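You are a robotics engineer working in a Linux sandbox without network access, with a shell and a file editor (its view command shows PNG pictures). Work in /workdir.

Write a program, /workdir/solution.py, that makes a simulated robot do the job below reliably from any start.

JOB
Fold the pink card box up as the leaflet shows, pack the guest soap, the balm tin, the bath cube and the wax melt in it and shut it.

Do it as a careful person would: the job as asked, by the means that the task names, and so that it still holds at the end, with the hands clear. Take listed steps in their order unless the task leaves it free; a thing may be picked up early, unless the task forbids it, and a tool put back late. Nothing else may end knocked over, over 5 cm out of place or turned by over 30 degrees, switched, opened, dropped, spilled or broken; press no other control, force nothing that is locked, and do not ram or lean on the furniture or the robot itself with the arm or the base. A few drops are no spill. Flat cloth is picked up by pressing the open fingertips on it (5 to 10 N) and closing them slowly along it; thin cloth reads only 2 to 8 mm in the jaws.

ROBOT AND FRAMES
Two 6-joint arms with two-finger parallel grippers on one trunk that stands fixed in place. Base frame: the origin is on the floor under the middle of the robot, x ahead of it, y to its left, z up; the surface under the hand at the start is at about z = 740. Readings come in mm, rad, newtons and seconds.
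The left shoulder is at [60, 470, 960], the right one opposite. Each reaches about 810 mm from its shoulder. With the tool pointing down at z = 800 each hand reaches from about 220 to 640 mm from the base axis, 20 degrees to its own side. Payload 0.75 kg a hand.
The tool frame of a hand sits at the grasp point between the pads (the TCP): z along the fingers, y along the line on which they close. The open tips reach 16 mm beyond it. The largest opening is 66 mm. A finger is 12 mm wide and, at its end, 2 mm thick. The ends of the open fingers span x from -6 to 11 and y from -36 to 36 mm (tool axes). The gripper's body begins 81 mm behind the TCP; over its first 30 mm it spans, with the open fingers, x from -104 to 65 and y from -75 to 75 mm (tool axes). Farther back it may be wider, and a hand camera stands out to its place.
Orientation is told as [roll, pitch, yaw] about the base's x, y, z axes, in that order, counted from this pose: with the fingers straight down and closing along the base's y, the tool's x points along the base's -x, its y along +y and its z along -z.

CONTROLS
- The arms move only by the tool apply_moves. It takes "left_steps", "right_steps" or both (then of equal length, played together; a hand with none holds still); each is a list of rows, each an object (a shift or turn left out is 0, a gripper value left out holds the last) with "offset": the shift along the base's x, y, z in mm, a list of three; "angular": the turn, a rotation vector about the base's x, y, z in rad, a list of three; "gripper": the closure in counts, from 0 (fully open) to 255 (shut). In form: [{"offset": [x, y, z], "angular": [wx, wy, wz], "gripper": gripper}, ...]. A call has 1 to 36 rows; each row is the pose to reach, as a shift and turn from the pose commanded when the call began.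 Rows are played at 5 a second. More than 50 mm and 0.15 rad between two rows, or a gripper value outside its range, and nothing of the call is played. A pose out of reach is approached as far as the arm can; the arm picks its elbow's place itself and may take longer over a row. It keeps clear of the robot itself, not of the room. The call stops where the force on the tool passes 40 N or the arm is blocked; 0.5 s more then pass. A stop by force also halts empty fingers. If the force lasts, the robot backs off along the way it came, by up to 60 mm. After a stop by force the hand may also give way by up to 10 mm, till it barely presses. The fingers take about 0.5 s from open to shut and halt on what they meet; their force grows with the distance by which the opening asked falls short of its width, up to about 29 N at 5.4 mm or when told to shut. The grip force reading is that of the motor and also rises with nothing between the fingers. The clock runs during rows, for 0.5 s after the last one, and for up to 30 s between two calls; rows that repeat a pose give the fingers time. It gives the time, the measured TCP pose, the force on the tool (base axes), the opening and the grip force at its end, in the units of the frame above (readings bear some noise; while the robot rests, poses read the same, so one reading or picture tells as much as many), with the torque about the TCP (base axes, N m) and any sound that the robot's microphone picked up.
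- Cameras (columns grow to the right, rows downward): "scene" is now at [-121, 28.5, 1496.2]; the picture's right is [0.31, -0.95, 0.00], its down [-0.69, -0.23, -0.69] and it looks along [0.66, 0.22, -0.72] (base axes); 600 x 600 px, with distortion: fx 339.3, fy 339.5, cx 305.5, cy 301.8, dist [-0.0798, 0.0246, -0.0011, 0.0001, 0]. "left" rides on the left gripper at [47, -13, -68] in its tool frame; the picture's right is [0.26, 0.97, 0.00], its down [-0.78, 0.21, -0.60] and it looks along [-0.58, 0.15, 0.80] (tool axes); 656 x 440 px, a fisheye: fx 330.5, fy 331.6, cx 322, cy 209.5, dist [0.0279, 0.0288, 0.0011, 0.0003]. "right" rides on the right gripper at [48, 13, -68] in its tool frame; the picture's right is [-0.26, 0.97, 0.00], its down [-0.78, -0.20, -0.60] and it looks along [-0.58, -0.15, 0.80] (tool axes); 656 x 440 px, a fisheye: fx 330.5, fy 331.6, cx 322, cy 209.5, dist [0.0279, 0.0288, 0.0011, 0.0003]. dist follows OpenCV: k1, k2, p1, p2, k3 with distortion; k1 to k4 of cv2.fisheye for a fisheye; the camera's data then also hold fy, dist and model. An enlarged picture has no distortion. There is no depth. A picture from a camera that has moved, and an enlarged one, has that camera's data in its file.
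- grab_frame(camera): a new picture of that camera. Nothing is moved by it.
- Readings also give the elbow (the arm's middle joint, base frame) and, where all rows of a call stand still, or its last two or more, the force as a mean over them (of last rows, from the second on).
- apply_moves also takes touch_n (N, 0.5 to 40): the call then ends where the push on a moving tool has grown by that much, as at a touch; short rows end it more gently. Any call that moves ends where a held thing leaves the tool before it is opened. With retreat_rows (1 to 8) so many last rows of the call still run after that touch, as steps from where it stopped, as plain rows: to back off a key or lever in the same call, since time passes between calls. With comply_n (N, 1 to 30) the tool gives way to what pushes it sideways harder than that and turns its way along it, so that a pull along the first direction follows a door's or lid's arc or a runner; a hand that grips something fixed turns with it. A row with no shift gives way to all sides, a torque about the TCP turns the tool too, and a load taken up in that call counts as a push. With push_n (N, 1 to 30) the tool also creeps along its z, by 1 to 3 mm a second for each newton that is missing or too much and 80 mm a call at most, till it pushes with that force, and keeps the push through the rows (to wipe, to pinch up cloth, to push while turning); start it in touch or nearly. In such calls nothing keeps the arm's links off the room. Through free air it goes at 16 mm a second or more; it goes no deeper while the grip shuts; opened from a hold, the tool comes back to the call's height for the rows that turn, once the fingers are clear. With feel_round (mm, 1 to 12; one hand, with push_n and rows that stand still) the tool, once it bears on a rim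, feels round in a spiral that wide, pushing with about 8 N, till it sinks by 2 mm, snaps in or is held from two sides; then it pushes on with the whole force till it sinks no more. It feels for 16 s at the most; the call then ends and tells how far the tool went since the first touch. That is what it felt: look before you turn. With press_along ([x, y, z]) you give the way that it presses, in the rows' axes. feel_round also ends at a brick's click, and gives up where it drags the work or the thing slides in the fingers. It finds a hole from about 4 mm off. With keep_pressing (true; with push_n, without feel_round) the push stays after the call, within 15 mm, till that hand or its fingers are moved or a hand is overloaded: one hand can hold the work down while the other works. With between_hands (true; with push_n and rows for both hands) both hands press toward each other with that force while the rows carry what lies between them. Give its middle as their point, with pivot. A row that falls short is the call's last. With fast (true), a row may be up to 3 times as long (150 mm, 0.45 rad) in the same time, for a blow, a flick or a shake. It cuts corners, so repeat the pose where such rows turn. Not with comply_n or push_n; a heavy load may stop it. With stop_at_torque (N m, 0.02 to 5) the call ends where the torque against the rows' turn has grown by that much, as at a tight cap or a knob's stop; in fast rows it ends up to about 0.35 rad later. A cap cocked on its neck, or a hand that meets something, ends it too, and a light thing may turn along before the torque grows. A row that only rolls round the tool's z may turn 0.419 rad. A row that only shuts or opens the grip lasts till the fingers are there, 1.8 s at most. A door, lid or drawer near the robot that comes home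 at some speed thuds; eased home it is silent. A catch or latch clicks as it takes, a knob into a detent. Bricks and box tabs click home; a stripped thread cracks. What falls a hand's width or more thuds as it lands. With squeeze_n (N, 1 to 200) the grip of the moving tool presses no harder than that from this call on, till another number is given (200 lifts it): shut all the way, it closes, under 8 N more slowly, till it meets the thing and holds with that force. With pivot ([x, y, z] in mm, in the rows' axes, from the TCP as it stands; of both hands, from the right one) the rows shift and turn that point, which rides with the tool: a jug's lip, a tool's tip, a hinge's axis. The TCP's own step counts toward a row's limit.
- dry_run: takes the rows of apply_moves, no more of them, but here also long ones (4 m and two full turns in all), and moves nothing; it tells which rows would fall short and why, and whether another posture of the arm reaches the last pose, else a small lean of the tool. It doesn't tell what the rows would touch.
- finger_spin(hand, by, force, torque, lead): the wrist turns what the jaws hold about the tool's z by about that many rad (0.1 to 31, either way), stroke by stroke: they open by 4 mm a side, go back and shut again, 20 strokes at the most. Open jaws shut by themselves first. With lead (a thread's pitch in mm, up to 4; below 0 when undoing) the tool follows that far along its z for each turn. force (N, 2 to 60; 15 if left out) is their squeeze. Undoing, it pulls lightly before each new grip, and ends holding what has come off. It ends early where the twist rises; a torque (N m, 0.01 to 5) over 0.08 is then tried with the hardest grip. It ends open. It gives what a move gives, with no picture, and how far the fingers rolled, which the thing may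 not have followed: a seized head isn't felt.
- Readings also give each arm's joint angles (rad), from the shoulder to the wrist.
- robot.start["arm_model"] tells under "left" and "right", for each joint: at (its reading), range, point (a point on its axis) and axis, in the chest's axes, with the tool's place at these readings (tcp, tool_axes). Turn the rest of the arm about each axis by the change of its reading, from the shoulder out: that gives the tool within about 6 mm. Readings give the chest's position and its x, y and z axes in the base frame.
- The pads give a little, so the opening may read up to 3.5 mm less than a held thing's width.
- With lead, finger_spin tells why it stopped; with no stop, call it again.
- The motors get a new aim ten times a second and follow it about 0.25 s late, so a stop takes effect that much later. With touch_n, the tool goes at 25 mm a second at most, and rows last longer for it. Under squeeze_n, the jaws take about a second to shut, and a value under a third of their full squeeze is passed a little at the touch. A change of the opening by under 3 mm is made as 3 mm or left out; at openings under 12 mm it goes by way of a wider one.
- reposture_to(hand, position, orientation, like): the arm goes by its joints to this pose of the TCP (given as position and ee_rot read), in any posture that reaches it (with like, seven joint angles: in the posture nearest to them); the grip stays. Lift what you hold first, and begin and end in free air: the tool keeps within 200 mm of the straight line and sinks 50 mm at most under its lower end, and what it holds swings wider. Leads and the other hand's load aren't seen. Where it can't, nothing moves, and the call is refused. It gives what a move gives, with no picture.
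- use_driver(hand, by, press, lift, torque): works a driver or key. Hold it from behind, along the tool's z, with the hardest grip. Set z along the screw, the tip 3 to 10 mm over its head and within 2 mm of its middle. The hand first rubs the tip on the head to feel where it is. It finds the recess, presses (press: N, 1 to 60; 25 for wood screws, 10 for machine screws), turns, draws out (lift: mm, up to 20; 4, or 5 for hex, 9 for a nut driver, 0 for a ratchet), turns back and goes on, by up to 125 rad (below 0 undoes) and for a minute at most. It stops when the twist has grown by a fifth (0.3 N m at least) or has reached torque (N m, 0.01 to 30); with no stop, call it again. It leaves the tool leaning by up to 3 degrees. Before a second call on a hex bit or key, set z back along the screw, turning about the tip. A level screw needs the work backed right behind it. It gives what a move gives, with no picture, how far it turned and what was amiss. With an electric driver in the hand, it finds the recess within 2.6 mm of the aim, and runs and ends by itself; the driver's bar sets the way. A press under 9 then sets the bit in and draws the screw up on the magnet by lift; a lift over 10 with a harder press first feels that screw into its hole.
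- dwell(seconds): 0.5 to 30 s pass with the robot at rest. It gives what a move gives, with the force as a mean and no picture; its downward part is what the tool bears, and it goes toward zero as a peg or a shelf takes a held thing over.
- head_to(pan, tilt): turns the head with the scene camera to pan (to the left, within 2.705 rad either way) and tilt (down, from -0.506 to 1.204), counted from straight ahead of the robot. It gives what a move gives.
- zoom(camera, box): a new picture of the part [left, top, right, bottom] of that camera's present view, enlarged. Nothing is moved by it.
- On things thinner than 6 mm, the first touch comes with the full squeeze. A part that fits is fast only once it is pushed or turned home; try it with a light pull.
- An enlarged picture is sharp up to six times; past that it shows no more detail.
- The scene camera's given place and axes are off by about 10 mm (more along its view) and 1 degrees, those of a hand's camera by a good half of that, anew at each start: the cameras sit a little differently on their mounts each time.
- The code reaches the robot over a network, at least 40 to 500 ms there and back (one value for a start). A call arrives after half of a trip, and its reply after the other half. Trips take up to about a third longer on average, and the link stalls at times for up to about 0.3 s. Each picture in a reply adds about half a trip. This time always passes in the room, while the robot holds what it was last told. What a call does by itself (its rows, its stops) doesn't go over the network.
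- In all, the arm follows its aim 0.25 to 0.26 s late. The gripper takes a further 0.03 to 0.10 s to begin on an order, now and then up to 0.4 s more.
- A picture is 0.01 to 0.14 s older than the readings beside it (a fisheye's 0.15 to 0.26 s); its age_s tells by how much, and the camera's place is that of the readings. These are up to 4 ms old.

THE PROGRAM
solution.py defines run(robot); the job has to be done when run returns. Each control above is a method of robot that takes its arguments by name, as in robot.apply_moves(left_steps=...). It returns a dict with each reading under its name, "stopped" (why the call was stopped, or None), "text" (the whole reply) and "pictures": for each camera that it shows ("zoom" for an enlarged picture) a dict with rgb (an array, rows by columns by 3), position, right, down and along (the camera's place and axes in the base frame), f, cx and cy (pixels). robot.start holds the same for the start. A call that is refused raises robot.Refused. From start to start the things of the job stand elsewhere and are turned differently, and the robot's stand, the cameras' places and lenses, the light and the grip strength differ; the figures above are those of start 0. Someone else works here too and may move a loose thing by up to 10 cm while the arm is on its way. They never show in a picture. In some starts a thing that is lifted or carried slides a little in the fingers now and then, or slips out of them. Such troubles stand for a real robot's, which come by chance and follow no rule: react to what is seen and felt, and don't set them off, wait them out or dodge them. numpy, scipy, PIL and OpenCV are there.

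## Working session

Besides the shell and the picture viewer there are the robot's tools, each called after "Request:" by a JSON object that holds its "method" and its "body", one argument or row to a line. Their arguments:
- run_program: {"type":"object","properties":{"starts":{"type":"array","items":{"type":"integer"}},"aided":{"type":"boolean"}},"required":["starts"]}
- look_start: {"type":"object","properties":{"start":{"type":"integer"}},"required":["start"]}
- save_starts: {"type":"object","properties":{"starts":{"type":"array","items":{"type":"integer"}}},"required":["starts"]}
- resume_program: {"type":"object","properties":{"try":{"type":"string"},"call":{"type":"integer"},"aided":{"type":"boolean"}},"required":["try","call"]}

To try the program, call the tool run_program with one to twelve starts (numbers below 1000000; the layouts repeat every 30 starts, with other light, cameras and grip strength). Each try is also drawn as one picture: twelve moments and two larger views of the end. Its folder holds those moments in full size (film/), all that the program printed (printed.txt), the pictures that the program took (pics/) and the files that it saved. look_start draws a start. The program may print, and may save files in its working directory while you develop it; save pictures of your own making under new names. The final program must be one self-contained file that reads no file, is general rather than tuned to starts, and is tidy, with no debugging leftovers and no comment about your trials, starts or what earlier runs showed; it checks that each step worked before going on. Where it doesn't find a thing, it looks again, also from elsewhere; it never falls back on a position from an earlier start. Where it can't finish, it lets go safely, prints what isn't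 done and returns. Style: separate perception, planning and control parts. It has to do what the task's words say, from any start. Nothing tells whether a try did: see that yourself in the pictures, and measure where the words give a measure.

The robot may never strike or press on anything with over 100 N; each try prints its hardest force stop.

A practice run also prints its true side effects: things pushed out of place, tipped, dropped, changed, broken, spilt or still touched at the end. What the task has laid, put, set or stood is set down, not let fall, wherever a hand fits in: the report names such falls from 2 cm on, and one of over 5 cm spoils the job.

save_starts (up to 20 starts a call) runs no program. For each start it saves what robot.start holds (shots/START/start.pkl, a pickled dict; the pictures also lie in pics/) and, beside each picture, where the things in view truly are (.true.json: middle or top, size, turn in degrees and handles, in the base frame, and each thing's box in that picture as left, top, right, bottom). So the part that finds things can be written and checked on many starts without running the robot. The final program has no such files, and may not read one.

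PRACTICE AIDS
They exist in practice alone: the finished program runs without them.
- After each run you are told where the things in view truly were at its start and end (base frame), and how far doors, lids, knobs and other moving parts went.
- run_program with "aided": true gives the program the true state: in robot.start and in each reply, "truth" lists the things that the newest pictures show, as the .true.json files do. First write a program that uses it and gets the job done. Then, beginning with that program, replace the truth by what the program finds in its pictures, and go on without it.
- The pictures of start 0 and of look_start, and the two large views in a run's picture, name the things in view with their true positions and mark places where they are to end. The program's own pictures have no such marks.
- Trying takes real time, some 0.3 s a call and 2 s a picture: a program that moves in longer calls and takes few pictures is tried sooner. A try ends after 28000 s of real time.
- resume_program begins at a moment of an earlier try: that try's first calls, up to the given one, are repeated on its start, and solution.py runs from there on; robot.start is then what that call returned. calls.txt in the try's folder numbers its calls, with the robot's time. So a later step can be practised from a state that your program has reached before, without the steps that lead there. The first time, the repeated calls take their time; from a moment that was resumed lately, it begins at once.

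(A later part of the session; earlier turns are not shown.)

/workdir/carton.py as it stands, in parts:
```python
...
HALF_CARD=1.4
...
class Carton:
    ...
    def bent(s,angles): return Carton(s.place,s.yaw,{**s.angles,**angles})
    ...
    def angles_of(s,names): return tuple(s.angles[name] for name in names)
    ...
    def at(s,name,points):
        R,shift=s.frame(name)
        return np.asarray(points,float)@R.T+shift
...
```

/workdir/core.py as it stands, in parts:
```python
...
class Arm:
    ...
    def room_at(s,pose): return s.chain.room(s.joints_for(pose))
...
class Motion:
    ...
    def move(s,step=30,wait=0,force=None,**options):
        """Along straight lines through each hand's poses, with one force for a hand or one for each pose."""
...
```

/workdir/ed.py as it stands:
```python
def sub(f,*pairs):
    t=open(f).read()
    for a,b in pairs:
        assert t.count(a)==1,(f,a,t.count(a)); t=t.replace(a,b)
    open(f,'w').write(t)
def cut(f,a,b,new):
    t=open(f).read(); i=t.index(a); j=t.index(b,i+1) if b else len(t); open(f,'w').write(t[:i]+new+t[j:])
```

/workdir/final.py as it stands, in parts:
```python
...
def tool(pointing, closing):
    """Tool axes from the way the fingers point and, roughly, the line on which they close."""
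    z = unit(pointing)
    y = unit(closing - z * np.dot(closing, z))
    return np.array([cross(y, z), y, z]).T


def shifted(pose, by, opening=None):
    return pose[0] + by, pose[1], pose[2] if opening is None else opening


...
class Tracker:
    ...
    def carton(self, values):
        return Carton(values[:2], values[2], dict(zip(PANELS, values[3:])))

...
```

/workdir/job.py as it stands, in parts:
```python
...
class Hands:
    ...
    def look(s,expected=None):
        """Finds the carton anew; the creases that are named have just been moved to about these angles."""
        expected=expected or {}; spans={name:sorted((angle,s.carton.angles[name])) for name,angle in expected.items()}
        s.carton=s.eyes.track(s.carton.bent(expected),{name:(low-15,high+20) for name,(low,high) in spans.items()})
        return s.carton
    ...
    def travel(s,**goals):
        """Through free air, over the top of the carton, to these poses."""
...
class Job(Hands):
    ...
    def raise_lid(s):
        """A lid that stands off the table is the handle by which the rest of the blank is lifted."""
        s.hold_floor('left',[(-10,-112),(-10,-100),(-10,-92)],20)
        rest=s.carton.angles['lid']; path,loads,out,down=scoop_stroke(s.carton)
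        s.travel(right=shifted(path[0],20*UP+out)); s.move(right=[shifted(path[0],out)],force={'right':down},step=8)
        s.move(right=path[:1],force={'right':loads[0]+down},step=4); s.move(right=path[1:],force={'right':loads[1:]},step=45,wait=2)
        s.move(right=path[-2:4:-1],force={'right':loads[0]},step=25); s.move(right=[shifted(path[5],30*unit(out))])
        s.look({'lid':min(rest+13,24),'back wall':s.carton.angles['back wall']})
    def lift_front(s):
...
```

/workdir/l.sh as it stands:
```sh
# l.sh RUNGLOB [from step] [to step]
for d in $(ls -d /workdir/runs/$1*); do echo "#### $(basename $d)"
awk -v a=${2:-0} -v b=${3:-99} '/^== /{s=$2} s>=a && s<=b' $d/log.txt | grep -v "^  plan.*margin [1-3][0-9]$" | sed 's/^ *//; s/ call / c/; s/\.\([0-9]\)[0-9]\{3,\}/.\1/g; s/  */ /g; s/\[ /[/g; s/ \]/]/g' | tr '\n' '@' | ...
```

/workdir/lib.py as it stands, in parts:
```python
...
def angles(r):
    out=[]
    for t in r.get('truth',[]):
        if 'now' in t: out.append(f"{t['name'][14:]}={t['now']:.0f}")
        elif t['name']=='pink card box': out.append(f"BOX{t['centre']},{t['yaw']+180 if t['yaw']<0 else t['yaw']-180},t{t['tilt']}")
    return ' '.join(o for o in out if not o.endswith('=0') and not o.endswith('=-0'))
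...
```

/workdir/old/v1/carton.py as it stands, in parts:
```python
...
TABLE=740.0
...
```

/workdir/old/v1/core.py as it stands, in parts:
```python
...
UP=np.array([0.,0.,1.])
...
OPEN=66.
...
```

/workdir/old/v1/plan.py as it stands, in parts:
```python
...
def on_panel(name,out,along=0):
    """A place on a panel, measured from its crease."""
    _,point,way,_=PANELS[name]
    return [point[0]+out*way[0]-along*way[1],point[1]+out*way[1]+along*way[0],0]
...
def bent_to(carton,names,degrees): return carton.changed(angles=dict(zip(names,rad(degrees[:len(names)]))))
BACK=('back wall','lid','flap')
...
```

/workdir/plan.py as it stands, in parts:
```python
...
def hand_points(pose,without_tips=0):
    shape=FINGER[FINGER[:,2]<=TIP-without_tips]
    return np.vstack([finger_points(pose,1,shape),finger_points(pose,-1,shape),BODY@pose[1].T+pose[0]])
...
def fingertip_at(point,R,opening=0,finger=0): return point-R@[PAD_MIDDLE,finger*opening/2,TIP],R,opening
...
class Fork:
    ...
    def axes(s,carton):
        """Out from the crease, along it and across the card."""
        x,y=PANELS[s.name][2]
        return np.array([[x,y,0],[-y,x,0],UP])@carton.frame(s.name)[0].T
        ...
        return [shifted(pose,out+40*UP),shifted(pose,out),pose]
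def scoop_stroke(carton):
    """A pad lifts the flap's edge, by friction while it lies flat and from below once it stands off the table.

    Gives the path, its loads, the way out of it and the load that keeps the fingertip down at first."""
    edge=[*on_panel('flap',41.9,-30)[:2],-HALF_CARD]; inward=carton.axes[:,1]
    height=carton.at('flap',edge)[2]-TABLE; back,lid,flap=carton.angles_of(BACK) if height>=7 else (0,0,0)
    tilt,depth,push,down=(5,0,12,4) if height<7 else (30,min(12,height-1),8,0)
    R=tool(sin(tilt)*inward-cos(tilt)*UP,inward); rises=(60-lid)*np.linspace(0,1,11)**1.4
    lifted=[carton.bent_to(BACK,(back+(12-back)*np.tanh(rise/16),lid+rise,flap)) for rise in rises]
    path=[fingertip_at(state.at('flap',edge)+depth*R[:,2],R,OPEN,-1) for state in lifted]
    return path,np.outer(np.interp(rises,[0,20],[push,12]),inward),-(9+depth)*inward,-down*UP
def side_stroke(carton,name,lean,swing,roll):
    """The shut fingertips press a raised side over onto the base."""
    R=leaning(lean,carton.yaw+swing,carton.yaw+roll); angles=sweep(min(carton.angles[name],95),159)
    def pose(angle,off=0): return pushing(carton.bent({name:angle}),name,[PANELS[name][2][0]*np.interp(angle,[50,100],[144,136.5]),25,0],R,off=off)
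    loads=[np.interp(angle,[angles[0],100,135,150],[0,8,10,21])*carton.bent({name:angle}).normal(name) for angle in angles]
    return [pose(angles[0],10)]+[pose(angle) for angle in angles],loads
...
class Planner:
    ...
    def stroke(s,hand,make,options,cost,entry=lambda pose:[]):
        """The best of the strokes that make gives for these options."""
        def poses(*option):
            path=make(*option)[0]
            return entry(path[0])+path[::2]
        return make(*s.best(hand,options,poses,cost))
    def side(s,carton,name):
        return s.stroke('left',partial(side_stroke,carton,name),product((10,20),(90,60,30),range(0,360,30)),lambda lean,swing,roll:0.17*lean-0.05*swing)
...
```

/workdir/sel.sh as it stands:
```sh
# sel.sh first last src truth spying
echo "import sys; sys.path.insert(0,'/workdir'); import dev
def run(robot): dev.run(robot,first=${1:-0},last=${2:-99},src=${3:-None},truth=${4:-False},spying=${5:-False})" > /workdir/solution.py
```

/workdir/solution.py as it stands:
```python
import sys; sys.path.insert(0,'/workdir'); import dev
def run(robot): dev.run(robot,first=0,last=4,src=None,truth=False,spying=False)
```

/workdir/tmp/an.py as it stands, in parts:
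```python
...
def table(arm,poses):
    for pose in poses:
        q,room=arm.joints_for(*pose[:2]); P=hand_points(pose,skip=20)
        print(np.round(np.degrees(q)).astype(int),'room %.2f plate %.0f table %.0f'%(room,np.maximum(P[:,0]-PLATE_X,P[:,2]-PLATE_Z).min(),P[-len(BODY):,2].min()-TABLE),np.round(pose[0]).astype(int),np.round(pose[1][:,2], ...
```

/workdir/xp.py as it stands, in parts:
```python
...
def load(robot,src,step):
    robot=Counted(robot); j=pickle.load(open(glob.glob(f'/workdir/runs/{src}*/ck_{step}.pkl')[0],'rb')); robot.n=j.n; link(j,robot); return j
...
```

View /workdir/runs/075_start91/film.png

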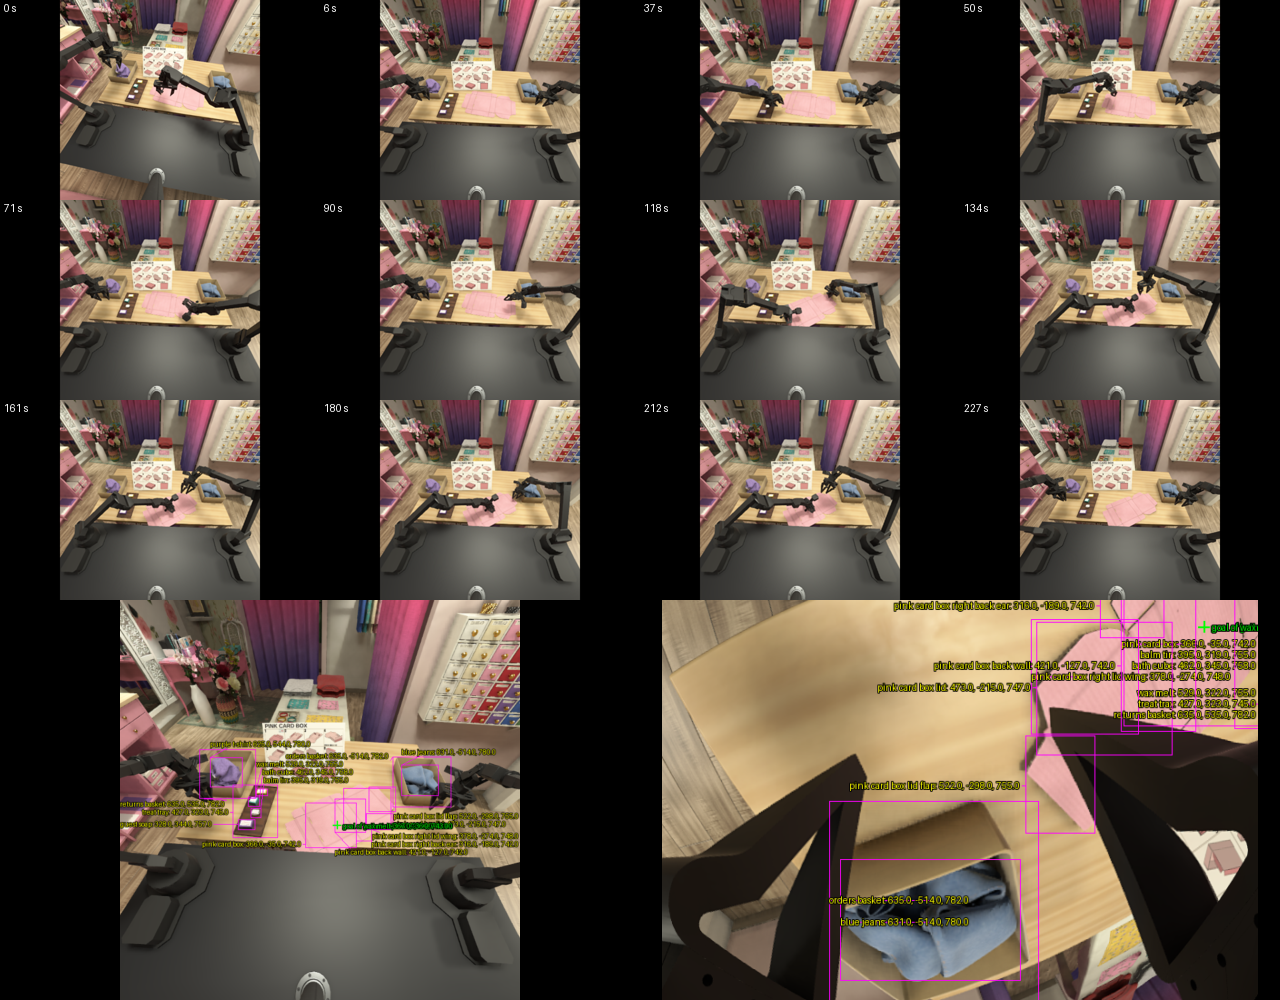

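```bash
cd /workdir && cat tmp/h.py; sed -n 43,60p runs/075_start91/calls.txt | cut -c1-200; cat runs/075_start91/log.txt | sed -n 1,40p; ls runs/075_start91; cat xp.py
```

```text
import sys; sys.path.insert(0,'/workdir')
from lk import *
for L in looks(sys.argv[1]):
    if len(sys.argv)>2 and L['n'] not in map(int,sys.argv[2:]): continue
    c=L['true'] or L['got']; out=f"{L['dir']} {L['n']} {show(c)[:22]}"
    for h,(p,R,w) in L['hands'].items():
        tip=p+R@[2,0,16]; out+=f" | {h} tip {np.round(tip,1)} loc {np.round(c.local('base',tip),1)}"
    print(out)
43 128.4 s apply_moves
44 129.7 s apply_moves
45 131.0 s apply_moves
46 134.1 s apply_moves
47 136.8 s apply_moves
48 138.0 s apply_moves
49 138.2 s zoom
50 140.3 s apply_moves
51 141.4 s apply_moves
52 142.7 s apply_moves
53 144.7 s apply_moves
54 147.8 s apply_moves
55 149.9 s apply_moves
56 151.0 s apply_moves
57 151.2 s zoom
58 153.1 s apply_moves
59 154.3 s apply_moves
60 155.6 s apply_moves
== 0 call 0 t 0
  calibration [2.7 1.2 0.6 0.9 0.8 0.9 0.4 1.4 0.7 1.4 3.  1.2]
  room edge 255.0 leaflet 645.0 tray [429.1 321.4 748. ] 176.0 right 246 (469,-10,-8.9) 
  gauge d(-0.6,4.8,0.5) 
== 1 call 33 t 99.9
  plan left (0, 20, 60, 90) margin 30
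  plan right (0, 0, 0, 0) margin 30
    38 (367,-35,30.2)   
== 2 call 38 t 118.7
  plan left (2, 38, 30, 180) margin 27
    42 (367,-36,30.2)   
    49 (368,-37,30.1) L=4  
    57 (369,-38,30.1)   
    65 (369,-38,30.1)   
    73 (369,-38,30.1)   
    81 (369,-38,30.1)   
    89 (369,-38,30.1)   
    97 (370,-38,30.1)   
!! UNFINISHED folding the lid
calls.txt
ck_0.pkl
ck_1.pkl
ck_2.pkl
film
film.png
log.txt
looks.pkl
pics
printed.txt
solution.py
# experiment helpers
import sys; sys.path.insert(0,'/workdir')
from dev import *
def load(robot,src,step):
    robot=Counted(robot); j=pickle.load(open(glob.glob(f'/workdir/runs/{src}*/ck_{step}.pkl')[0],'rb')); robot.n=j.n; link(j,robot); return j
def peek(s,tag='',box=(200,170,400,370)):
    r=s.robot_.zoom(camera='scene',box=list(box)); t,seen=s.eyes.truly(s.carton); old=getattr(s,'peeked',None); s.peeked=t
    out=f'{tag} {show(t,old)}'
    for h,a in s.arms.items():
        d=(a.true_pose(a.q)[0]-a.goal()[0])@t.axes; f=np.array(r.get(h+'_contact_force',[0,0,0]))@t.axes
        out+=f' |{h[0]} lag {np.round(d).astype(int)} f {np.round(f).astype(int)}'
    log(out); return t
```

View /workdir/tmp/a.png

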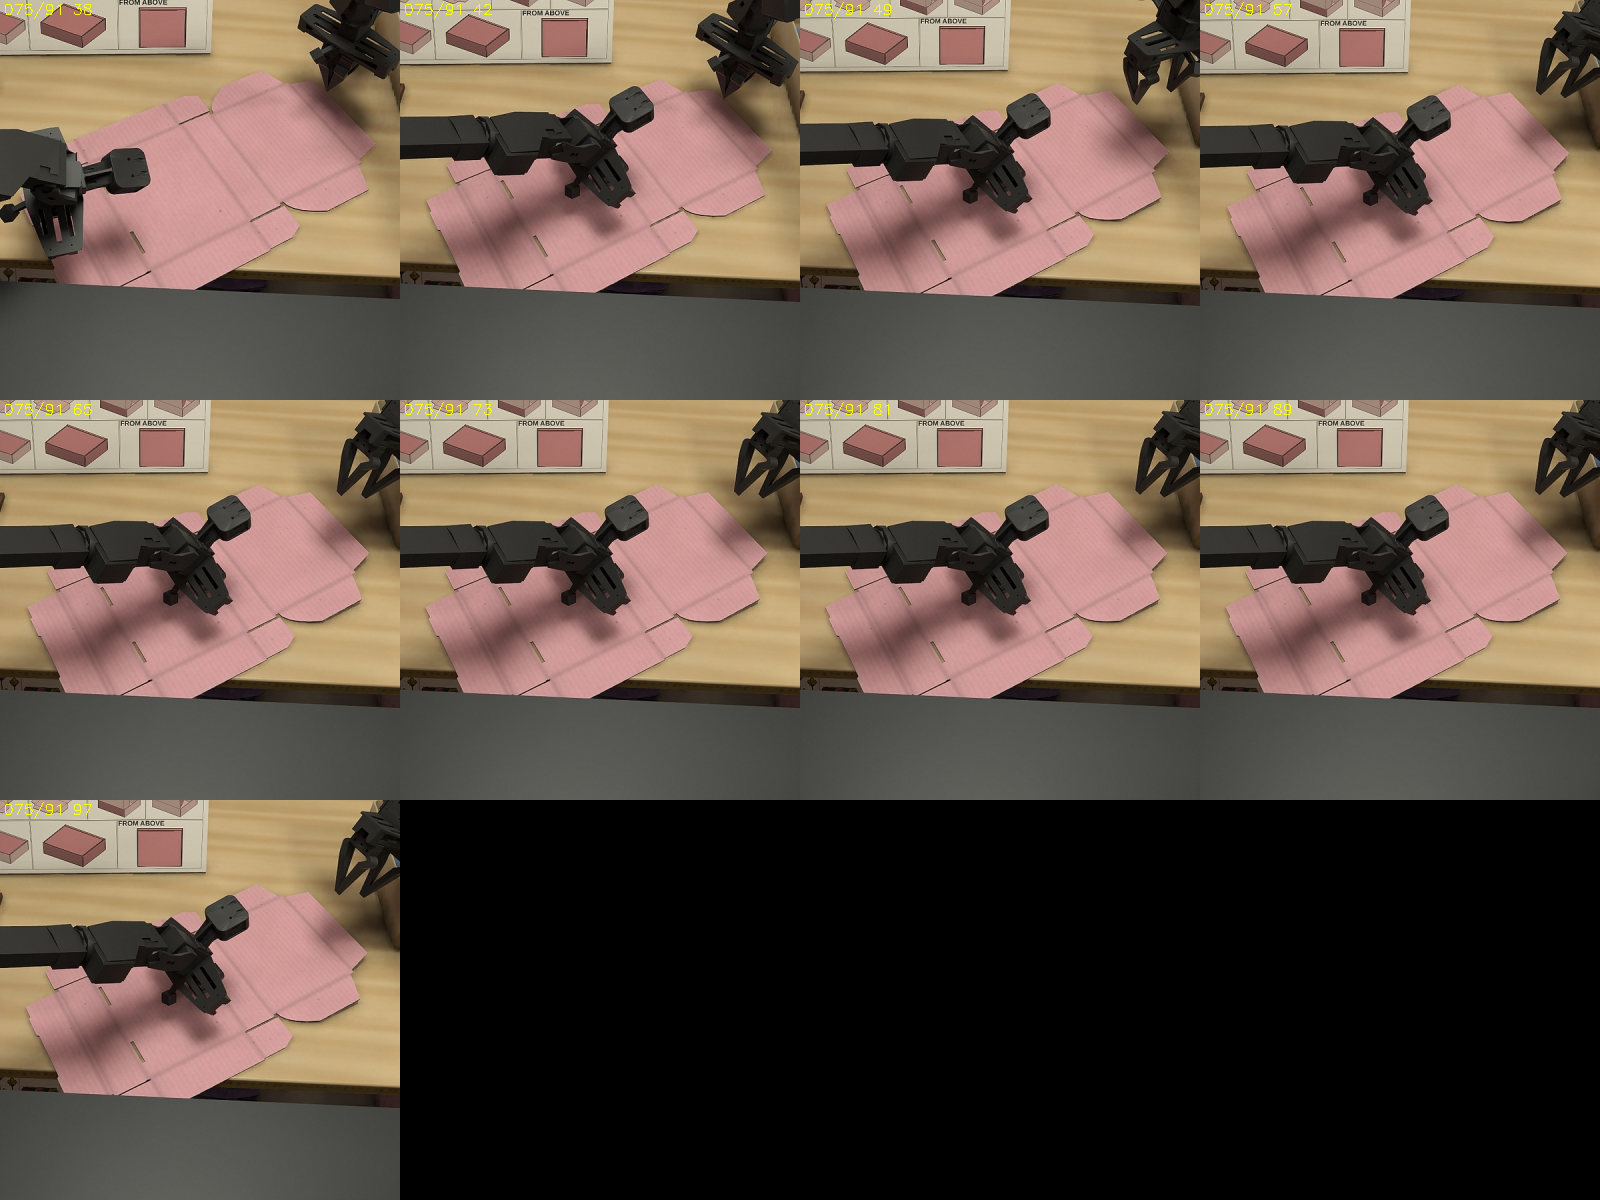

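```bash
cd /workdir && cat > tmp/s1.py <<'E'
import sys; sys.path.insert(0,'/workdir')
from dev import *
for run in ('075_start91','075_start132','074_start61','074_start102','074_start75','074_start110'):
    j=pickle.load(open(f'/workdir/runs/{run}/ck_2.pkl','rb')); tree=cKDTree(j.plan.obstacles)
    for L in (0,4.5,11):
        c=j.carton.bent({'lid':L}); path,loads,out,down=scoop_stroke(c)
        ps=[shifted(path[0],20*UP+out),shifted(path[0],out),*path[::2]]
        print(run,L,np.round(path[0][0]),[int(tree.query(hand_points(p))[0].min()) for p in ps],'%.2f'%min(j.arms['right'].room_at(p) for p in ps))
E
python3 tmp/s1.py; grep -n "class Room" -A32 vision.py
```

```text
075_start91 0 [ 492. -305.  759.] [30, 19, 27, 47, 87, 131, 180, 234] 0.53
075_start91 4.5 [ 494. -309.  775.] [3, 1, 5, 19, 68, 116, 160, 204] 0.43
075_start91 11 [ 492. -307.  797.] [11, 4, 9, 35, 81, 125, 165, 204] 0.48
075_start132 0 [ 484. -340.  759.] [73, 63, 66, 90, 125, 160, 195, 228] 0.57
075_start132 4.5 [ 486. -343.  775.] [48, 37, 45, 68, 102, 136, 168, 199] 0.46
075_start132 11 [ 485. -341.  797.] [61, 50, 59, 80, 111, 142, 171, 199] 0.51
074_start61 0 [ 496. -312.  759.] [26, 13, 20, 41, 80, 125, 174, 227] 0.53
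074_start61 4.5 [ 498. -316.  775.] [2, 2, 2, 16, 64, 112, 157, 200] 0.42
074_start61 11 [ 496. -313.  797.] [6, 2, 4, 33, 76, 122, 162, 200] 0.47
074_start102 0 [ 474. -345.  759.] [85, 75, 78, 101, 137, 172, 206, 239] 0.60
074_start102 4.5 [ 476. -349.  775.] [44, 39, 58, 73, 111, 148, 179, 210] 0.49
074_start102 11 [ 475. -346.  797.] [56, 47, 64, 85, 123, 154, 183, 210] 0.54
074_start75 0 [ 499. -310.  759.] [64, 60, 67, 83, 121, 161, 196, 230] 0.51
074_start75 4.5 [ 501. -314.  775.] [23, 16, 34, 51, 92, 138, 169, 200] 0.41
074_start75 11 [ 500. -311.  797.] [35, 26, 42, 63, 104, 144, 172, 200] 0.46
074_start110 0 [ 534. -305.  759.] [71, 67, 74, 89, 126, 170, 218, 258] 0.41
074_start110 4.5 [ 537. -308.  775.] [31, 24, 42, 58, 97, 142, 187, 226] 0.27
074_start110 11 [ 535. -306.  797.] [43, 34, 49, 69, 109, 151, 192, 226] 0.31
149:class Room:
150-    """The table's near edge, the tray, the foot of the leaning leaflet, and points on what the hands must keep off."""
151-    def __init__(s,view,blank):
152-        top=TopView(view,(500,0),700,5,TABLE); x,y,_=np.moveaxis(top.points,-1,0)
153-        light,hue=view.against(table_colour(view,blank)); brightness=top.of(light)
154-        table=(brightness>0.58)&(top.of(np.linalg.norm(hue,axis=2))<0.14)
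155-        share=(table|(top.of(view.card)>0.5))[:,abs(y[0])<400].mean(1)
156-        s.edge=x[(np.convolve(share,[1]*8+[-1]*8,'same')*(x[:,0]<400)).argmax(),0]
157-        brown=np.where(brightness<0.72,top.of(likeness(hue,'tray'))*(brightness>0.22),-1)*(x>s.edge)*(x<800)
158-        _,middle,s.tray_yaw=top.best_match(lambda yaw:[(np.float32(brown),ringed(top.stamp([rectangle(*TRAY)],yaw,200),4))],range(0,180,2))
159-        s.tray=lowered(view,middle,-8); s.tray_right=(s.tray[1]+rectangle(*TRAY)@spin(s.tray_yaw)[1,:2]).min()
160-        white=patches(cv2.morphologyEx(np.uint8((top.of(likeness(hue,'white'))>0.5)&(brightness>0.8)&(x>s.edge)),cv2.MORPH_CLOSE,np.ones((3,3))))
161-        sheet=white==white.max(); s.leaflet=x[sheet].min(); span=y[sheet&(x<s.leaflet+80)]
162-        leaflet=[(s.leaflet+0.65*rise,along,TABLE+rise) for rise in range(0,280,14) for along in sweep(span.min(),span.max(),14)]
163-        known=(s.off_tray(top.points)<35)|(blank.distance(top.points)<25)|((x>s.leaflet-10)&(y>span.min()-90)&(y<span.max()+90))
164-        other=patches(cv2.morphologyEx(np.uint8(~table&~known&(x>s.edge+20)&(x<900)),cv2.MORPH_OPEN,np.ones((3,3))))>150
165-        s.obstacles=np.vstack([leaflet,*[top.points[::3,::3][other[::3,::3]]+rise*UP for rise in (25,55,85)]])
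166-    def off_tray(s,points):
167-        """How far outside the tray's rim the points lie."""
168-        return (np.abs((points-s.tray)@spin(s.tray_yaw))[...,:2]-np.divide(TRAY,2)).max(-1)
169-def find_treat(view,wood,room,name,middle,reach):
170-    """The point that a treat stands on and its yaw, from its colour and its white label, or None."""
171-    length,width,height=TREATS[name]; top=TopView(view,middle,reach+45,1.5,TRAY_FLOOR+height); light,hue=view.against(wood)
172-    maps={kind:top.of(likeness(hue,kind)*np.clip(5*light-(2.5 if kind in ('white','balm tin') else 0.5),0,1)) for kind in ('white',*TREATS)}
173-    foreign=sum(image for kind,image in maps.items() if kind not in (name,'balm tin'))
174-    def layers(yaw):
175-        label=top.stamp([rectangle(0.76*length,0.7*width)],yaw,45); face=top.stamp([top_of(name)],yaw,45)
176-        frame,ring=face-label,cv2.dilate(face,np.ones((7,7)))-face
177-        return [(np.maximum(maps['white'],0.6*maps[name]),label/label.sum()),(maps[name],frame/frame.sum()),(foreign,-ring/ring.sum())]
178-    score,place,yaw=top.best_match(layers,[0] if name=='balm tin' else range(0,180,4)); log('    treat',name,place,yaw,'%.2f'%score)
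179-    if score<1.05: return None
180-    return lowered(view,place,0 if room.off_tray(place)<0 else TRAY_FLOOR-TABLE)-height*UP,yaw
181-exec(open('/workdir/tracker.py').read())
```

```bash
cd /workdir && cat ed.py && cat > tmp/e.py <<'E'
import sys; sys.path.insert(0,'/workdir')
from ed import *
cut('plan.py','def scoop_stroke','def side_stroke','''def scoop_stroke(carton,slant):
    """A pad lifts the flap's edge, by friction while it lies flat and from below once it stands off the table.

    The first two poses lead down beside the edge."""
    edge=[*on_panel('flap',41.9,-30)[:2],-HALF_CARD]; inward=carton.axes[:,1]
    height=carton.at('flap',edge)[2]-TABLE; back,lid,flap=carton.angles_of(BACK) if height>=7 else (0,0,0)
    tilts,depth,push,down=((5,5),0,12,4*UP) if height<7 else ((slant,30),min(12,height-1),8,0*UP)
    def pose(rise):
        lifted=carton.bent_to(BACK,(back+(12-back)*np.tanh(rise/16),lid+rise,flap)); tilt=np.interp(rise,[0,16],tilts)
        R=tool(sin(tilt)*inward-cos(tilt)*UP,inward)
        return fingertip_at(lifted.at('flap',edge)+depth*R[:,2],R,OPEN,-1)
    rises=(60-lid)*np.linspace(0,1,11)**1.4; beside=shifted(pose(0),-(9+depth*tilts[0]/30)*inward)
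    loads=np.outer(np.interp(rises,[0,20],[push,12]),inward)
    return [shifted(beside,20*UP),beside,*map(pose,rises)],[-down,loads[0]-down,*loads[1:]]
''')
sub('plan.py',('''    def side(s,carton,name):''','''    def scoop(s,carton):
        return s.stroke('right',partial(scoop_stroke,carton),product((30,20,12,5)),lambda slant:-0.4*slant)
    def side(s,carton,name):'''))
cut('job.py',"        rest=s.carton.angles['lid']; path,loads,out,down","        s.look({'lid':min(rest+13",'''        rest=s.carton.angles['lid']; (above,beside,touch,*lift),loads=s.plan.scoop(s.carton); inward=s.carton.axes[:,1]
        s.travel(right=above); s.move(right=[beside],force={'right':loads[0]},step=8)
        s.move(right=[touch],force={'right':loads[1]},step=4); s.move(right=lift,force={'right':loads[2:]},step=45,wait=2)
        s.move(right=lift[-2:3:-1],force={'right':loads[2]},step=25); s.move(right=[shifted(lift[4],-30*inward)])
''')
E
python3 tmp/e.py && grep -n "def raise_lid" -A9 job.py && cat > tmp/s1.py <<'E'
import sys; sys.path.insert(0,'/workdir')
from dev import *
for run in ('075_start91','075_start132','074_start61','074_start75','074_start110'):
    j=pickle.load(open(f'/workdir/runs/{run}/ck_2.pkl','rb')); tree=cKDTree(j.plan.obstacles)
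    for L,sl in product((4.5,11),(30,20,12,5)):
        c=j.carton.bent({'lid':L}); path,loads=scoop_stroke(c,sl)
        print(run,L,sl,[int(tree.query(hand_points(p))[0].min()) for p in path[:9]],'%.2f'%min(j.arms['right'].room_at(p) for p in path))
E
python3 tmp/s1.py | head -24
```

```text
def sub(f,*pairs):
    t=open(f).read()
    for a,b in pairs:
        assert t.count(a)==1,(f,a,t.count(a)); t=t.replace(a,b)
    open(f,'w').write(t)
def cut(f,a,b,new):
    t=open(f).read(); i=t.index(a); j=t.index(b,i+1) if b else len(t); open(f,'w').write(t[:i]+new+t[j:])
132:    def raise_lid(s):
133-        """A lid that stands off the table is the handle by which the rest of the blank is lifted."""
134-        s.hold_floor('left',[(-10,-112),(-10,-100),(-10,-92)],20)
135-        rest=s.carton.angles['lid']; (above,beside,touch,*lift),loads=s.plan.scoop(s.carton); inward=s.carton.axes[:,1]
136-        s.travel(right=above); s.move(right=[beside],force={'right':loads[0]},step=8)
137-        s.move(right=[touch],force={'right':loads[1]},step=4); s.move(right=lift,force={'right':loads[2:]},step=45,wait=2)
138-        s.move(right=lift[-2:3:-1],force={'right':loads[2]},step=25); s.move(right=[shifted(lift[4],-30*inward)])
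139-        s.look({'lid':min(rest+13,24),'back wall':s.carton.angles['back wall']})
140-    def lift_front(s):
141-        if s.carton.angles['lid']<11: s.raise_lid()
075_start91 4.5 30 [3, 1, 5, 4, 19, 43, 68, 93, 116] 0.43
075_start91 4.5 20 [11, 6, 11, 14, 28, 48, 69, 93, 116] 0.49
075_start91 4.5 12 [23, 11, 20, 22, 35, 51, 69, 93, 116] 0.52
075_start91 4.5 5 [32, 20, 29, 31, 42, 53, 69, 93, 116] 0.54
075_start91 11 30 [11, 4, 9, 17, 35, 58, 81, 104, 125] 0.48
075_start91 11 20 [24, 13, 20, 29, 45, 62, 82, 104, 125] 0.53
075_start91 11 12 [33, 25, 32, 39, 50, 66, 84, 104, 125] 0.57
075_start91 11 5 [41, 35, 42, 47, 55, 69, 85, 104, 125] 0.58
075_start132 4.5 30 [48, 37, 45, 54, 68, 85, 102, 119, 136] 0.46
075_start132 4.5 20 [60, 49, 56, 63, 75, 89, 103, 119, 136] 0.52
075_start132 4.5 12 [68, 57, 63, 69, 79, 91, 103, 119, 136] 0.56
075_start132 4.5 5 [75, 64, 68, 75, 84, 94, 103, 119, 136] 0.58
075_start132 11 30 [61, 50, 59, 67, 80, 95, 111, 127, 142] 0.51
075_start132 11 20 [73, 62, 69, 76, 87, 100, 113, 127, 142] 0.57
075_start132 11 12 [81, 70, 76, 82, 92, 103, 114, 127, 142] 0.61
075_start132 11 5 [88, 77, 81, 87, 96, 106, 115, 127, 142] 0.62
074_start61 4.5 30 [2, 2, 2, 5, 16, 40, 64, 88, 112] 0.42
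074_start61 4.5 20 [7, 4, 6, 10, 25, 43, 64, 88, 112] 0.48
074_start61 4.5 12 [18, 5, 14, 17, 32, 46, 64, 88, 112] 0.52
074_start61 4.5 5 [26, 14, 23, 26, 36, 48, 65, 88, 112] 0.53
074_start61 11 30 [6, 2, 4, 14, 33, 53, 76, 100, 122] 0.47
074_start61 11 20 [18, 10, 16, 26, 39, 57, 78, 100, 122] 0.53
074_start61 11 12 [28, 21, 27, 35, 45, 61, 79, 100, 122] 0.56
074_start61 11 5 [36, 28, 37, 40, 49, 64, 80, 100, 122] 0.58
```

```bash
cd /workdir && cat > tmp/e.py <<'E'
import sys; sys.path.insert(0,'/workdir')
from ed import *
sub('plan.py',('''    The first two poses lead down beside the edge."""''','''    The first pose lies beside the edge."""'''),("return [shifted(beside,20*UP),beside,*map(pose,rises)]","return [beside,*map(pose,rises)]"))
sub('job.py',("(above,beside,touch,*lift)","(beside,touch,*lift)"),("s.travel(right=above); s.move(right=[beside]","s.travel(right=shifted(beside,20*UP)); s.move(right=[beside]"))
E
python3 tmp/e.py && python3 fake.py 1 && bash sel.sh 2 99 "'075_start91'" False False && cat solution.py
```

```text
1 T 568.8 cpu 12 19l:7
import sys; sys.path.insert(0,'/workdir'); import dev
def run(robot): dev.run(robot,first=2,last=99,src='075_start91',truth=False,spying=False)
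```

```bash
cd /workdir && bash sel.sh 0 99 None False False && cat solution.py
```

```text
import sys; sys.path.insert(0,'/workdir'); import dev
def run(robot): dev.run(robot,first=0,last=99,src=None,truth=False,spying=False)
```

Request:
{"method": "run_program", "body": {
  "starts": [121,39],
  "aided": true
}}

```text
start 121: the program ran to its end; ended at 748 s after 283 calls; force stops 0; side effects: none; picture: runs/076_start121/film.png
truly, at the start (base frame, mm): pink card box middle [468.0, -6.0, 741.0], turned 172.0 degrees; guest soap middle [328.0, 344.0, 757.0], turned -89.0 degrees; pink card box inside top [467.0, -7.0, 743.0], turned 172.0 degrees; balm tin middle [395.0, 319.0, 755.0], turned -93.0 degrees; bath cube middle [462.0, 345.0, 758.0], turned -100.0 degrees; wax melt middle [529.0, 322.0, 755.0], turned -87.0 degrees; treat tray middle [427.0, 323.0, 745.0], turned -93.0 degrees; pink card box right side middle [347.0, 12.0, 741.0], turned to 0.0 degrees (shut 90.0, open 0.0); pink card box right back ear middle [331.0, -94.0, 741.0], turned to 0.0 degrees (shut 90.0, open 0.0); pink card box right front ear middle [363.0, 118.0, 741.0], turned to -0.0 degrees (shut 90.0, open 0.0); pink card box right lid wing middle [326.0, -200.0, 741.0], turned to 0.0 degrees (shut 90.0, open 0.0); pink card box back wall middle [452.0, -112.0, 741.0], turned to -0.0 degrees (shut 90.0, open 0.0); purple t-shirt middle [625.0, 544.0, 780.0], its own corners (two of the hem, then the upper outer ends) [[621.0, 464.0, 746.0], [602.0, 539.0, 745.0], [723.0, 560.0, 745.0], [552.0, 483.0, 747.0]], the middle of its top edge [677.0, 634.0, 745.0], 17% lying open; returns basket middle [635.0, 535.0, 782.0], turned 0.0 degrees; pink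 card box front wall middle [483.0, 100.0, 741.0], turned to -0.0 degrees (shut 90.0, open 0.0); pink card box wall top middle [487.0, 129.0, 741.0], turned to -0.0 degrees (shut 90.0, open 0.0)
truly, at the end (base frame, mm): pink card box middle [403.0, 7.0, 741.0], turned 159.0 degrees; wax melt middle [368.0, 46.0, 752.0], turned -113.0 degrees; treat tray middle [427.0, 323.0, 745.0], turned -93.0 degrees; blue jeans middle [631.0, -515.0, 780.0], its own corners (two of the hem, then the upper outer ends) [[500.0, -538.0, 785.0], [606.0, -614.0, 769.0], [710.0, -614.0, 746.0], [657.0, -516.0, 750.0]], the middle of its top edge [715.0, -529.0, 745.0], 22% lying open; orders basket middle [635.0, -515.0, 782.0], turned 0.0 degrees; purple t-shirt middle [625.0, 544.0, 780.0], its own corners (two of the hem, then the upper outer ends) [[621.0, 464.0, 746.0], [602.0, 539.0, 745.0], [723.0, 560.0, 745.0], [552.0, 483.0, 747.0]], the middle of its top edge [677.0, 634.0, 745.0], 17% lying open; returns basket middle [635.0, 535.0, 782.0], turned 0.0 degrees; pink card box wall top middle [431.0, 80.0, 793.0], turned to 79.9 degrees (shut 90.0, open 0.0); pink card box left back ear middle [438.0, -91.0, 767.0], turned to 89.4 degrees (shut 90.0, open 0.0); pink card box back wall middle [373.0, -70.0, 767.0], turned to 87.5 degrees (shut 90.0, open 0.0); pink card box front wall middle [432.0, 83.0, 767.0], turned to 89.5 degrees (shut 90.0, open 0.0); pink card box inner wall middle [430.0, 77.0, 769.0], turned to 99.2 degrees (shut 90.0, open 0.0); pink card box lid flap middle [428.0, 72.0, 770.0], turned to 86.9 degrees (shut 90.0, open 0.0); pink card box right side middle [312.0, 42.0, 767.0], turned to 89.3 degrees (shut 90.0, open 0.0); pink card box right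 back ear middle [311.0, -42.0, 767.0], turned to 89.6 degrees (shut 90.0, open 0.0); pink card box right lid wing middle [315.0, 37.0, 772.0], turned to 87.9 degrees (shut 90.0, open 0.0)
truly, parts that move: pink card box right side turns from 90 (shut) to 0 (open) degrees: 0 at the start, 0 to 152.4 on the way, 89.3 at the end; pink card box right back ear turns from 90 (shut) to 0 (open) degrees: 0 at the start, -47.1 to 161.3 on the way, 89.6 at the end; pink card box right front ear turns from 90 (shut) to 0 (open) degrees: -0 at the start, -47.2 to 149.8 on the way, 89.6 at the end; pink card box right lid wing turns from 90 (shut) to 0 (open) degrees: 0 at the start, 0 to 111.5 on the way, 87.9 at the end; pink card box back wall turns from 90 (shut) to 0 (open) degrees: -0 at the start, -2.5 to 90.1 on the way, 87.5 at the end; pink card box front wall turns from 90 (shut) to 0 (open) degrees: -0 at the start, -0.1 to 90.5 on the way, 89.5 at the end; pink card box wall top turns from 90 (shut) to 0 (open) degrees: -0 at the start, -0.1 to 96.4 on the way, 79.9 at the end; pink card box lid flap turns from 90 (shut) to 0 (open) degrees: 0 at the start, 0 to 105.5 on the way, 86.9 at the end

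start 39: the program ran to its end; ended at 476 s after 200 calls; force stops 1, the hardest at 40 N; side effects: none; picture: runs/076_start39/film.png
truly, at the start (base frame, mm): pink card box middle [462.0, -11.0, 741.0], turned -174.0 degrees; guest soap middle [384.0, 289.0, 757.0], turned -83.0 degrees; pink card box inside top [462.0, -13.0, 743.0], turned -174.0 degrees; balm tin middle [453.0, 271.0, 755.0], turned -87.0 degrees; bath cube middle [517.0, 305.0, 758.0], turned -94.0 degrees; wax melt middle [586.0, 289.0, 755.0], turned -81.0 degrees; pink card box right side middle [340.0, -23.0, 741.0], turned to 0.0 degrees (shut 90.0, open 0.0); pink card box right back ear middle [352.0, -130.0, 741.0], turned to 0.0 degrees (shut 90.0, open 0.0); pink card box right front ear middle [330.0, 84.0, 741.0], turned to -0.0 degrees (shut 90.0, open 0.0); pink card box back wall middle [473.0, -118.0, 741.0], turned to -0.0 degrees (shut 90.0, open 0.0); pink card box front wall middle [451.0, 96.0, 741.0], turned to -0.0 degrees (shut 90.0, open 0.0); pink card box wall top middle [448.0, 125.0, 741.0], turned to -0.0 degrees (shut 90.0, open 0.0); pink card box right lid wing middle [373.0, -234.0, 741.0], turned to 0.0 degrees (shut 90.0, open 0.0); treat tray middle [485.0, 279.0, 745.0], turned -87.0 degrees; pink card box inner wall middle [445.0, 153.0, 741.0], turned to -0.0 degrees (shut 90.0, open 0.0); pink card box lid middle [483.0, -219.0, 741.0], turned to 0.0 degrees (shut 90.0, open 0.0)
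truly, at the end (base frame, mm): pink card box middle [412.0, -69.0, 742.0], turned -147.0 degrees; guest soap middle [384.0, 289.0, 757.0], turned -83.0 degrees; pink card box inside top [413.0, -70.0, 744.0], turned -147.0 degrees; balm tin middle [453.0, 271.0, 755.0], turned -87.0 degrees; bath cube middle [517.0, 305.0, 758.0], turned -94.0 degrees; wax melt middle [586.0, 289.0, 755.0], turned -81.0 degrees; pink card box right lid wing middle [429.0, -304.0, 769.0], turned to 0.2 degrees (shut 90.0, open 0.0); pink card box right back ear middle [369.0, -217.0, 766.0], turned to -34.3 degrees (shut 90.0, open 0.0); treat tray middle [485.0, 279.0, 745.0], turned -87.0 degrees; pink card box lid flap middle [571.0, -318.0, 801.0], turned to 1.0 degrees (shut 90.0, open 0.0); pink card box lid middle [522.0, -241.0, 768.0], turned to 21.3 degrees (shut 90.0, open 0.0); pink card box right side middle [328.0, -122.0, 768.0], turned to 83.4 degrees (shut 90.0, open 0.0); pink card box back wall middle [469.0, -159.0, 742.0], turned to -1.7 degrees (shut 90.0, open 0.0); purple t-shirt middle [675.0, 494.0, 780.0], its own corners (two of the hem, then the upper outer ends) [[671.0, 414.0, 746.0], [652.0, 489.0, 745.0], [773.0, 510.0, 745.0], [602.0, 433.0, 747.0]], the middle of its top edge [727.0, 584.0, 745.0], 17% lying open; blue jeans middle [681.0, -565.0, 780.0], its own corners (two of the hem, then the upper outer ends) [[550.0, -588.0, 785.0], [656.0, -664.0, 769.0], [760.0, -664.0, 746.0], [707.0, -566.0, 750.0]], the middle of its top edge [765.0, -579.0, 745.0], 22% lying open; orders basket middle [685.0, -565.0, 782.0], turned 0.0 degrees
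truly, parts that move: pink card box right side turns from 90 (shut) to 0 (open) degrees: 0 at the start, 0 to 160.7 on the way, 83.4 at the end; pink card box right back ear turns from 90 (shut) to 0 (open) degrees: 0 at the start, -76.4 to 1.7 on the way, -34.3 at the end; pink card box right front ear turns from 90 (shut) to 0 (open) degrees: -0 at the start, -76.4 to 150 on the way, 75.1 at the end; pink card box back wall turns from 90 (shut) to 0 (open) degrees: -0 at the start, -2.7 to 12.6 on the way, -1.7 at the end; pink card box front wall turns from 90 (shut) to 0 (open) degrees: -0 at the start, -0 to 90.5 on the way, 28.5 at the end; pink card box wall top turns from 90 (shut) to 0 (open) degrees: -0 at the start, -0.1 to 88.7 on the way, 44 at the end; pink card box right lid wing turns from 90 (shut) to 0 (open) degrees: 0 at the start, 0 to 0.2 on the way, 0.2 at the end; pink card box inner wall turns from 90 (shut) to 0 (open) degrees: -0 at the start, -0 to 111.5 on the way, 63.9 at the end
```

```bash
cd /workdir && bash l.sh 076
```

```text
#### 076_start121
== 0 c0 t 0 ; calibration [0.2 0.7 0.5 0.5 0.8 0.6 1.9 1.1 1.6 1.2 0.7 1.5] ; room edge 255.0 leaflet 640.0 tray [434. 316.7 748.] 176.0 right 241 (468,-10,-8.8)  ; gauge d(-0.1,4.5,0.3) 
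== 1 c32 t 100.8 ; 37 (366,-34,28.2)  ; 43 (375,-41,29.3) 
== 2 c43 t 134.8 ; 46 (376,-42,29.4)  ; 53 (376,-42,29.4) L=3  ; 60 (376,-43,29.3) L=29 
== 3 c60 t 171.4 ; 66 (375,-39,29.2) tilt=11 L=11  ; grip left 2.2 lag 3.3 ; 73 (375,-37,28.9) tilt=-0 L=21 fs=55  ; 75 (376,-36,29.4) tilt=22  ; grip right 3.1 lag 1.5 ; 83 (373,-36,29.6) tilt=-0 ns=56  ; 85 (372,-36,29.7) ns=53 ns~
== 4 c85 t 240.5 ; 89 (373,-36,29.7)  ; 96 (373,-35,29.6) ns=83 nfe=-33 nbe=-32 
== 5 c96 t 265.4 ; 103 (374,-35,29.6) fs=88 ffe=-38 fbe=-39 
== 6 c103 t 283.7 ; grip left 1.9 lag 1.3 ; 109 (374,-34,29.2) nfe=77 
== 7 c109 t 307.1 ; grip left 1.9 lag 4.0 ; 115 (374,-34,29.2) ffe=78 
== 8 c115 t 327.9 ; 121 (373,-37,29.0) tilt=8 L=8 ERR d(2.0,0.6,-0.2)  ; grip left 3.8 lag 2.5 ; 129 (373,-34,29.0) tilt=0 F=14 T=17 I=17 L=19 ERR d(1.8,0.8,-0.4)  ; 134 (372,-34,29.2) F=22 T=35 I=7 fs=84 ns=81 
== 9 c134 t 379.0 ; 139 (372,-34,29.2) F=55 T=54 I=18 ERR I+8  ; width 10.0 ; text: heard: click, click ; width 10.3 heard: click, click ; 147 (373,-34,29.2) F=76 T=80 I=100 fs=90 ffe=90 ns=88 nfe=90 ERR F-14 
== 10 c147 t 404.6 ; grip left 8.4 lag 0.8 ; 154 (406,2,-21.7) F=90 
== 11 c154 t 421.5 ; 158 (406,2,-21.6)  ; grip left 1.9 lag 0.7 ; 164 (405,2,-21.8) nbe=85 
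== 12 c164 t 453.7 ; 170 (403,-1,-21.8)  ; grip right 1.9 lag 2.5 ; 176 (405,-3,-22.5) fbe=84 fbe~ ; 178 (405,-4,-22.5) fbe=88 
== 13 c178 t 492.3
== 14 c178 t 492.3 ; 183 (405,-2,-22.8)  ; grip right 1.9 lag 1.6 ; 190 (405,-3,-23.0) B=24 L=25 
== 15 c190 t 518.2 ; grip right 1.9 lag 1.8 ; 196 (405,-3,-22.9) fw=56 
== 16 c196 t 535.2 ; grip right 1.9 lag 5.5 ; 204 (406,-3,-21.8) B=3 L=7 nw=82 
== 17 c204 t 561.1 ; grip right 1.9 lag 2.0 ; 210 (406,-4,-22.0) fw=87 
== 18 c210 t 580.7 ; grip right 2.1 lag 3.6 ; 218 (405,-4,-22.3) B=25 L=14 P=43 
== 19 c218 t 599.9 ; 221 (403,-0,-22.1)  ; treat guest soap [331. 338.4 768.] 92.0 1.42 ; treat balm tin [397. 312.9 765.] 0.0 1.51 ; treat bath cube [463. 338.4 770.] 76.0 1.45 ; treat wax melt [530.5 315.9 764.] 96.0 1.37 ; treat guest soap [331.5 340.4 768.] 96.0 1.34 ; held guest soap 39.3 ; put 39.3 2.0 ; treat balm tin [399. 314.9 765.] 0.0 1.73 ; held balm tin 40.8 ; put 40.8 4.4 ; treat bath cube [466.5 341.9 770.] 76.0 1.35 ; held bath cube 37.6 ; put 37.6 1.4 ; treat wax melt [532.5 317.9 764.] 92.0 1.35 ; held wax melt 35.4 ; put 35.4 6.3 ; 262 (403,-0,-22.1)  ; treat guest soap [350.5 -17.1 768.] 64.0 1.29 ; treat balm tin [422.5 -42.6 765.] 0.0 1.62 ; treat bath cube [446.5 8.4 770.] 76.0 1.30 ; treat wax melt [365.5 39.9 764.] 64.0 1.19
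== 20 c263 t 701.4 ; 268 (403,-0,-22.0) B=90 L=64  ; 283 (404,3,-21.5) B=82 L=100 P=88 
== 21 c283 t 747.2
#### 076_start39
== 0 c0 t 0 ; calibration [3. 4.2 1.9 1.2 1.1 3.3 3.8 1.9 1.8 1.3 1.2 0.8] ; room edge 305.0 leaflet 660.0 tray [483.6 282.1 748.] 4.0 right 207 (465,-7,6.3)  ; gauge d(-3.4,-4.0,-0.4) 
== 1 c32 t 82.0 ; 38 (404,-32,33.3)  ; 43 (399,-37,34.3) 
== 2 c43 t 114.4 ; 46 (399,-38,34.3)  ; 53 (400,-38,34.2) L=10  ; 60 (400,-39,34.1) L=25 
== 3 c60 t 145.8 ; 66 (400,-35,33.6) tilt=9 L=9  ; grip left 2.2 lag 3.2 ; 73 (400,-32,33.3) tilt=-1 L=18 fs=54  ; 75 (401,-31,32.8) tilt=21 L=22 nw=-3 ERR d(2.5,0.3,-0.2)  ; grip right 2.9 lag 2.4 ; 83 (398,-27,34.2) tilt=-0 L=15 fw=-2 ns=56 nw=-1  ; 85 (401,-26,33.9) ns=52 
== 4 c85 t 206.5 ; 89 (401,-26,33.9)  ; 96 (401,-26,34.0) ns=83 nfe=-36 nbe=-37 nfe~
== 5 c96 t 228.0 ; 104 (402,-26,34.0) fs=84 ffe=-35 fbe=-35 
== 6 c104 t 249.6 ; grip left 1.8 lag 1.1 ; 110 (402,-25,33.6) nfe=76 
== 7 c110 t 271.4 ; grip left 1.8 lag 1.7 ; 116 (402,-25,33.6) ffe=77 
== 8 c116 t 290.3 ; 122 (401,-27,33.6) tilt=4 L=4  ; !! SETBACK the blank did not rise ; 127 (400,-26,32.4) tilt=-0 T=-4 I=3 L=10  ; 131 (400,-26,32.4)  ; 138 (401,-27,32.4) L=28  ; 144 (400,-23,32.2) tilt=10 L=9  ; grip left 3.6 lag 1.1 ; 151 (400,-22,32.0) tilt=0 F=16 T=17 I=16 L=20 ERR d(2.0,0.2,-0.3)  ; 156 (399,-22,32.2) F=22 T=35 I=6 
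== 9 c156 t 383.3 ; 160 (399,-22,32.2) F=56 T=50 I=17 ERR I+7  ; width 9.5 ; width 10.1  ; width 10.1  ; 172 (399,-19,32.0) F=74 T=80 I=100 fs=89 ffe=90 ns=88 nfe=90 ERR F-16 T+10 I-9  ; text: stopped in row 5 (right hand): the force on the tool passed its limit at 40 N (the readings are from after the stop); the commanded pose is now the measured one ; !! SETBACK stopped in row 5 (right hand): the force on the tool passed its limit at 40 N (the readings are from after the stop); the commanded pose is now the measured one ; 179 (401,-22,32.2) F=42 T=34 I=80 fs=84 ns=83 ERR d(6.5,-7.6,-0.8) T-10 I+16 ffe+12  ; grip left 0.0 lag 1.7 ; !! SETBACK the jaws missed the card ; 191 (417,-65,32.9) F=28 T=40 I=72 ffe=74 nfe=72  ; !! SETBACK the left hand has no room ; 196 (417,-65,32.9) T=44 I=68  ; !! UNFINISHED locking the front wall
```

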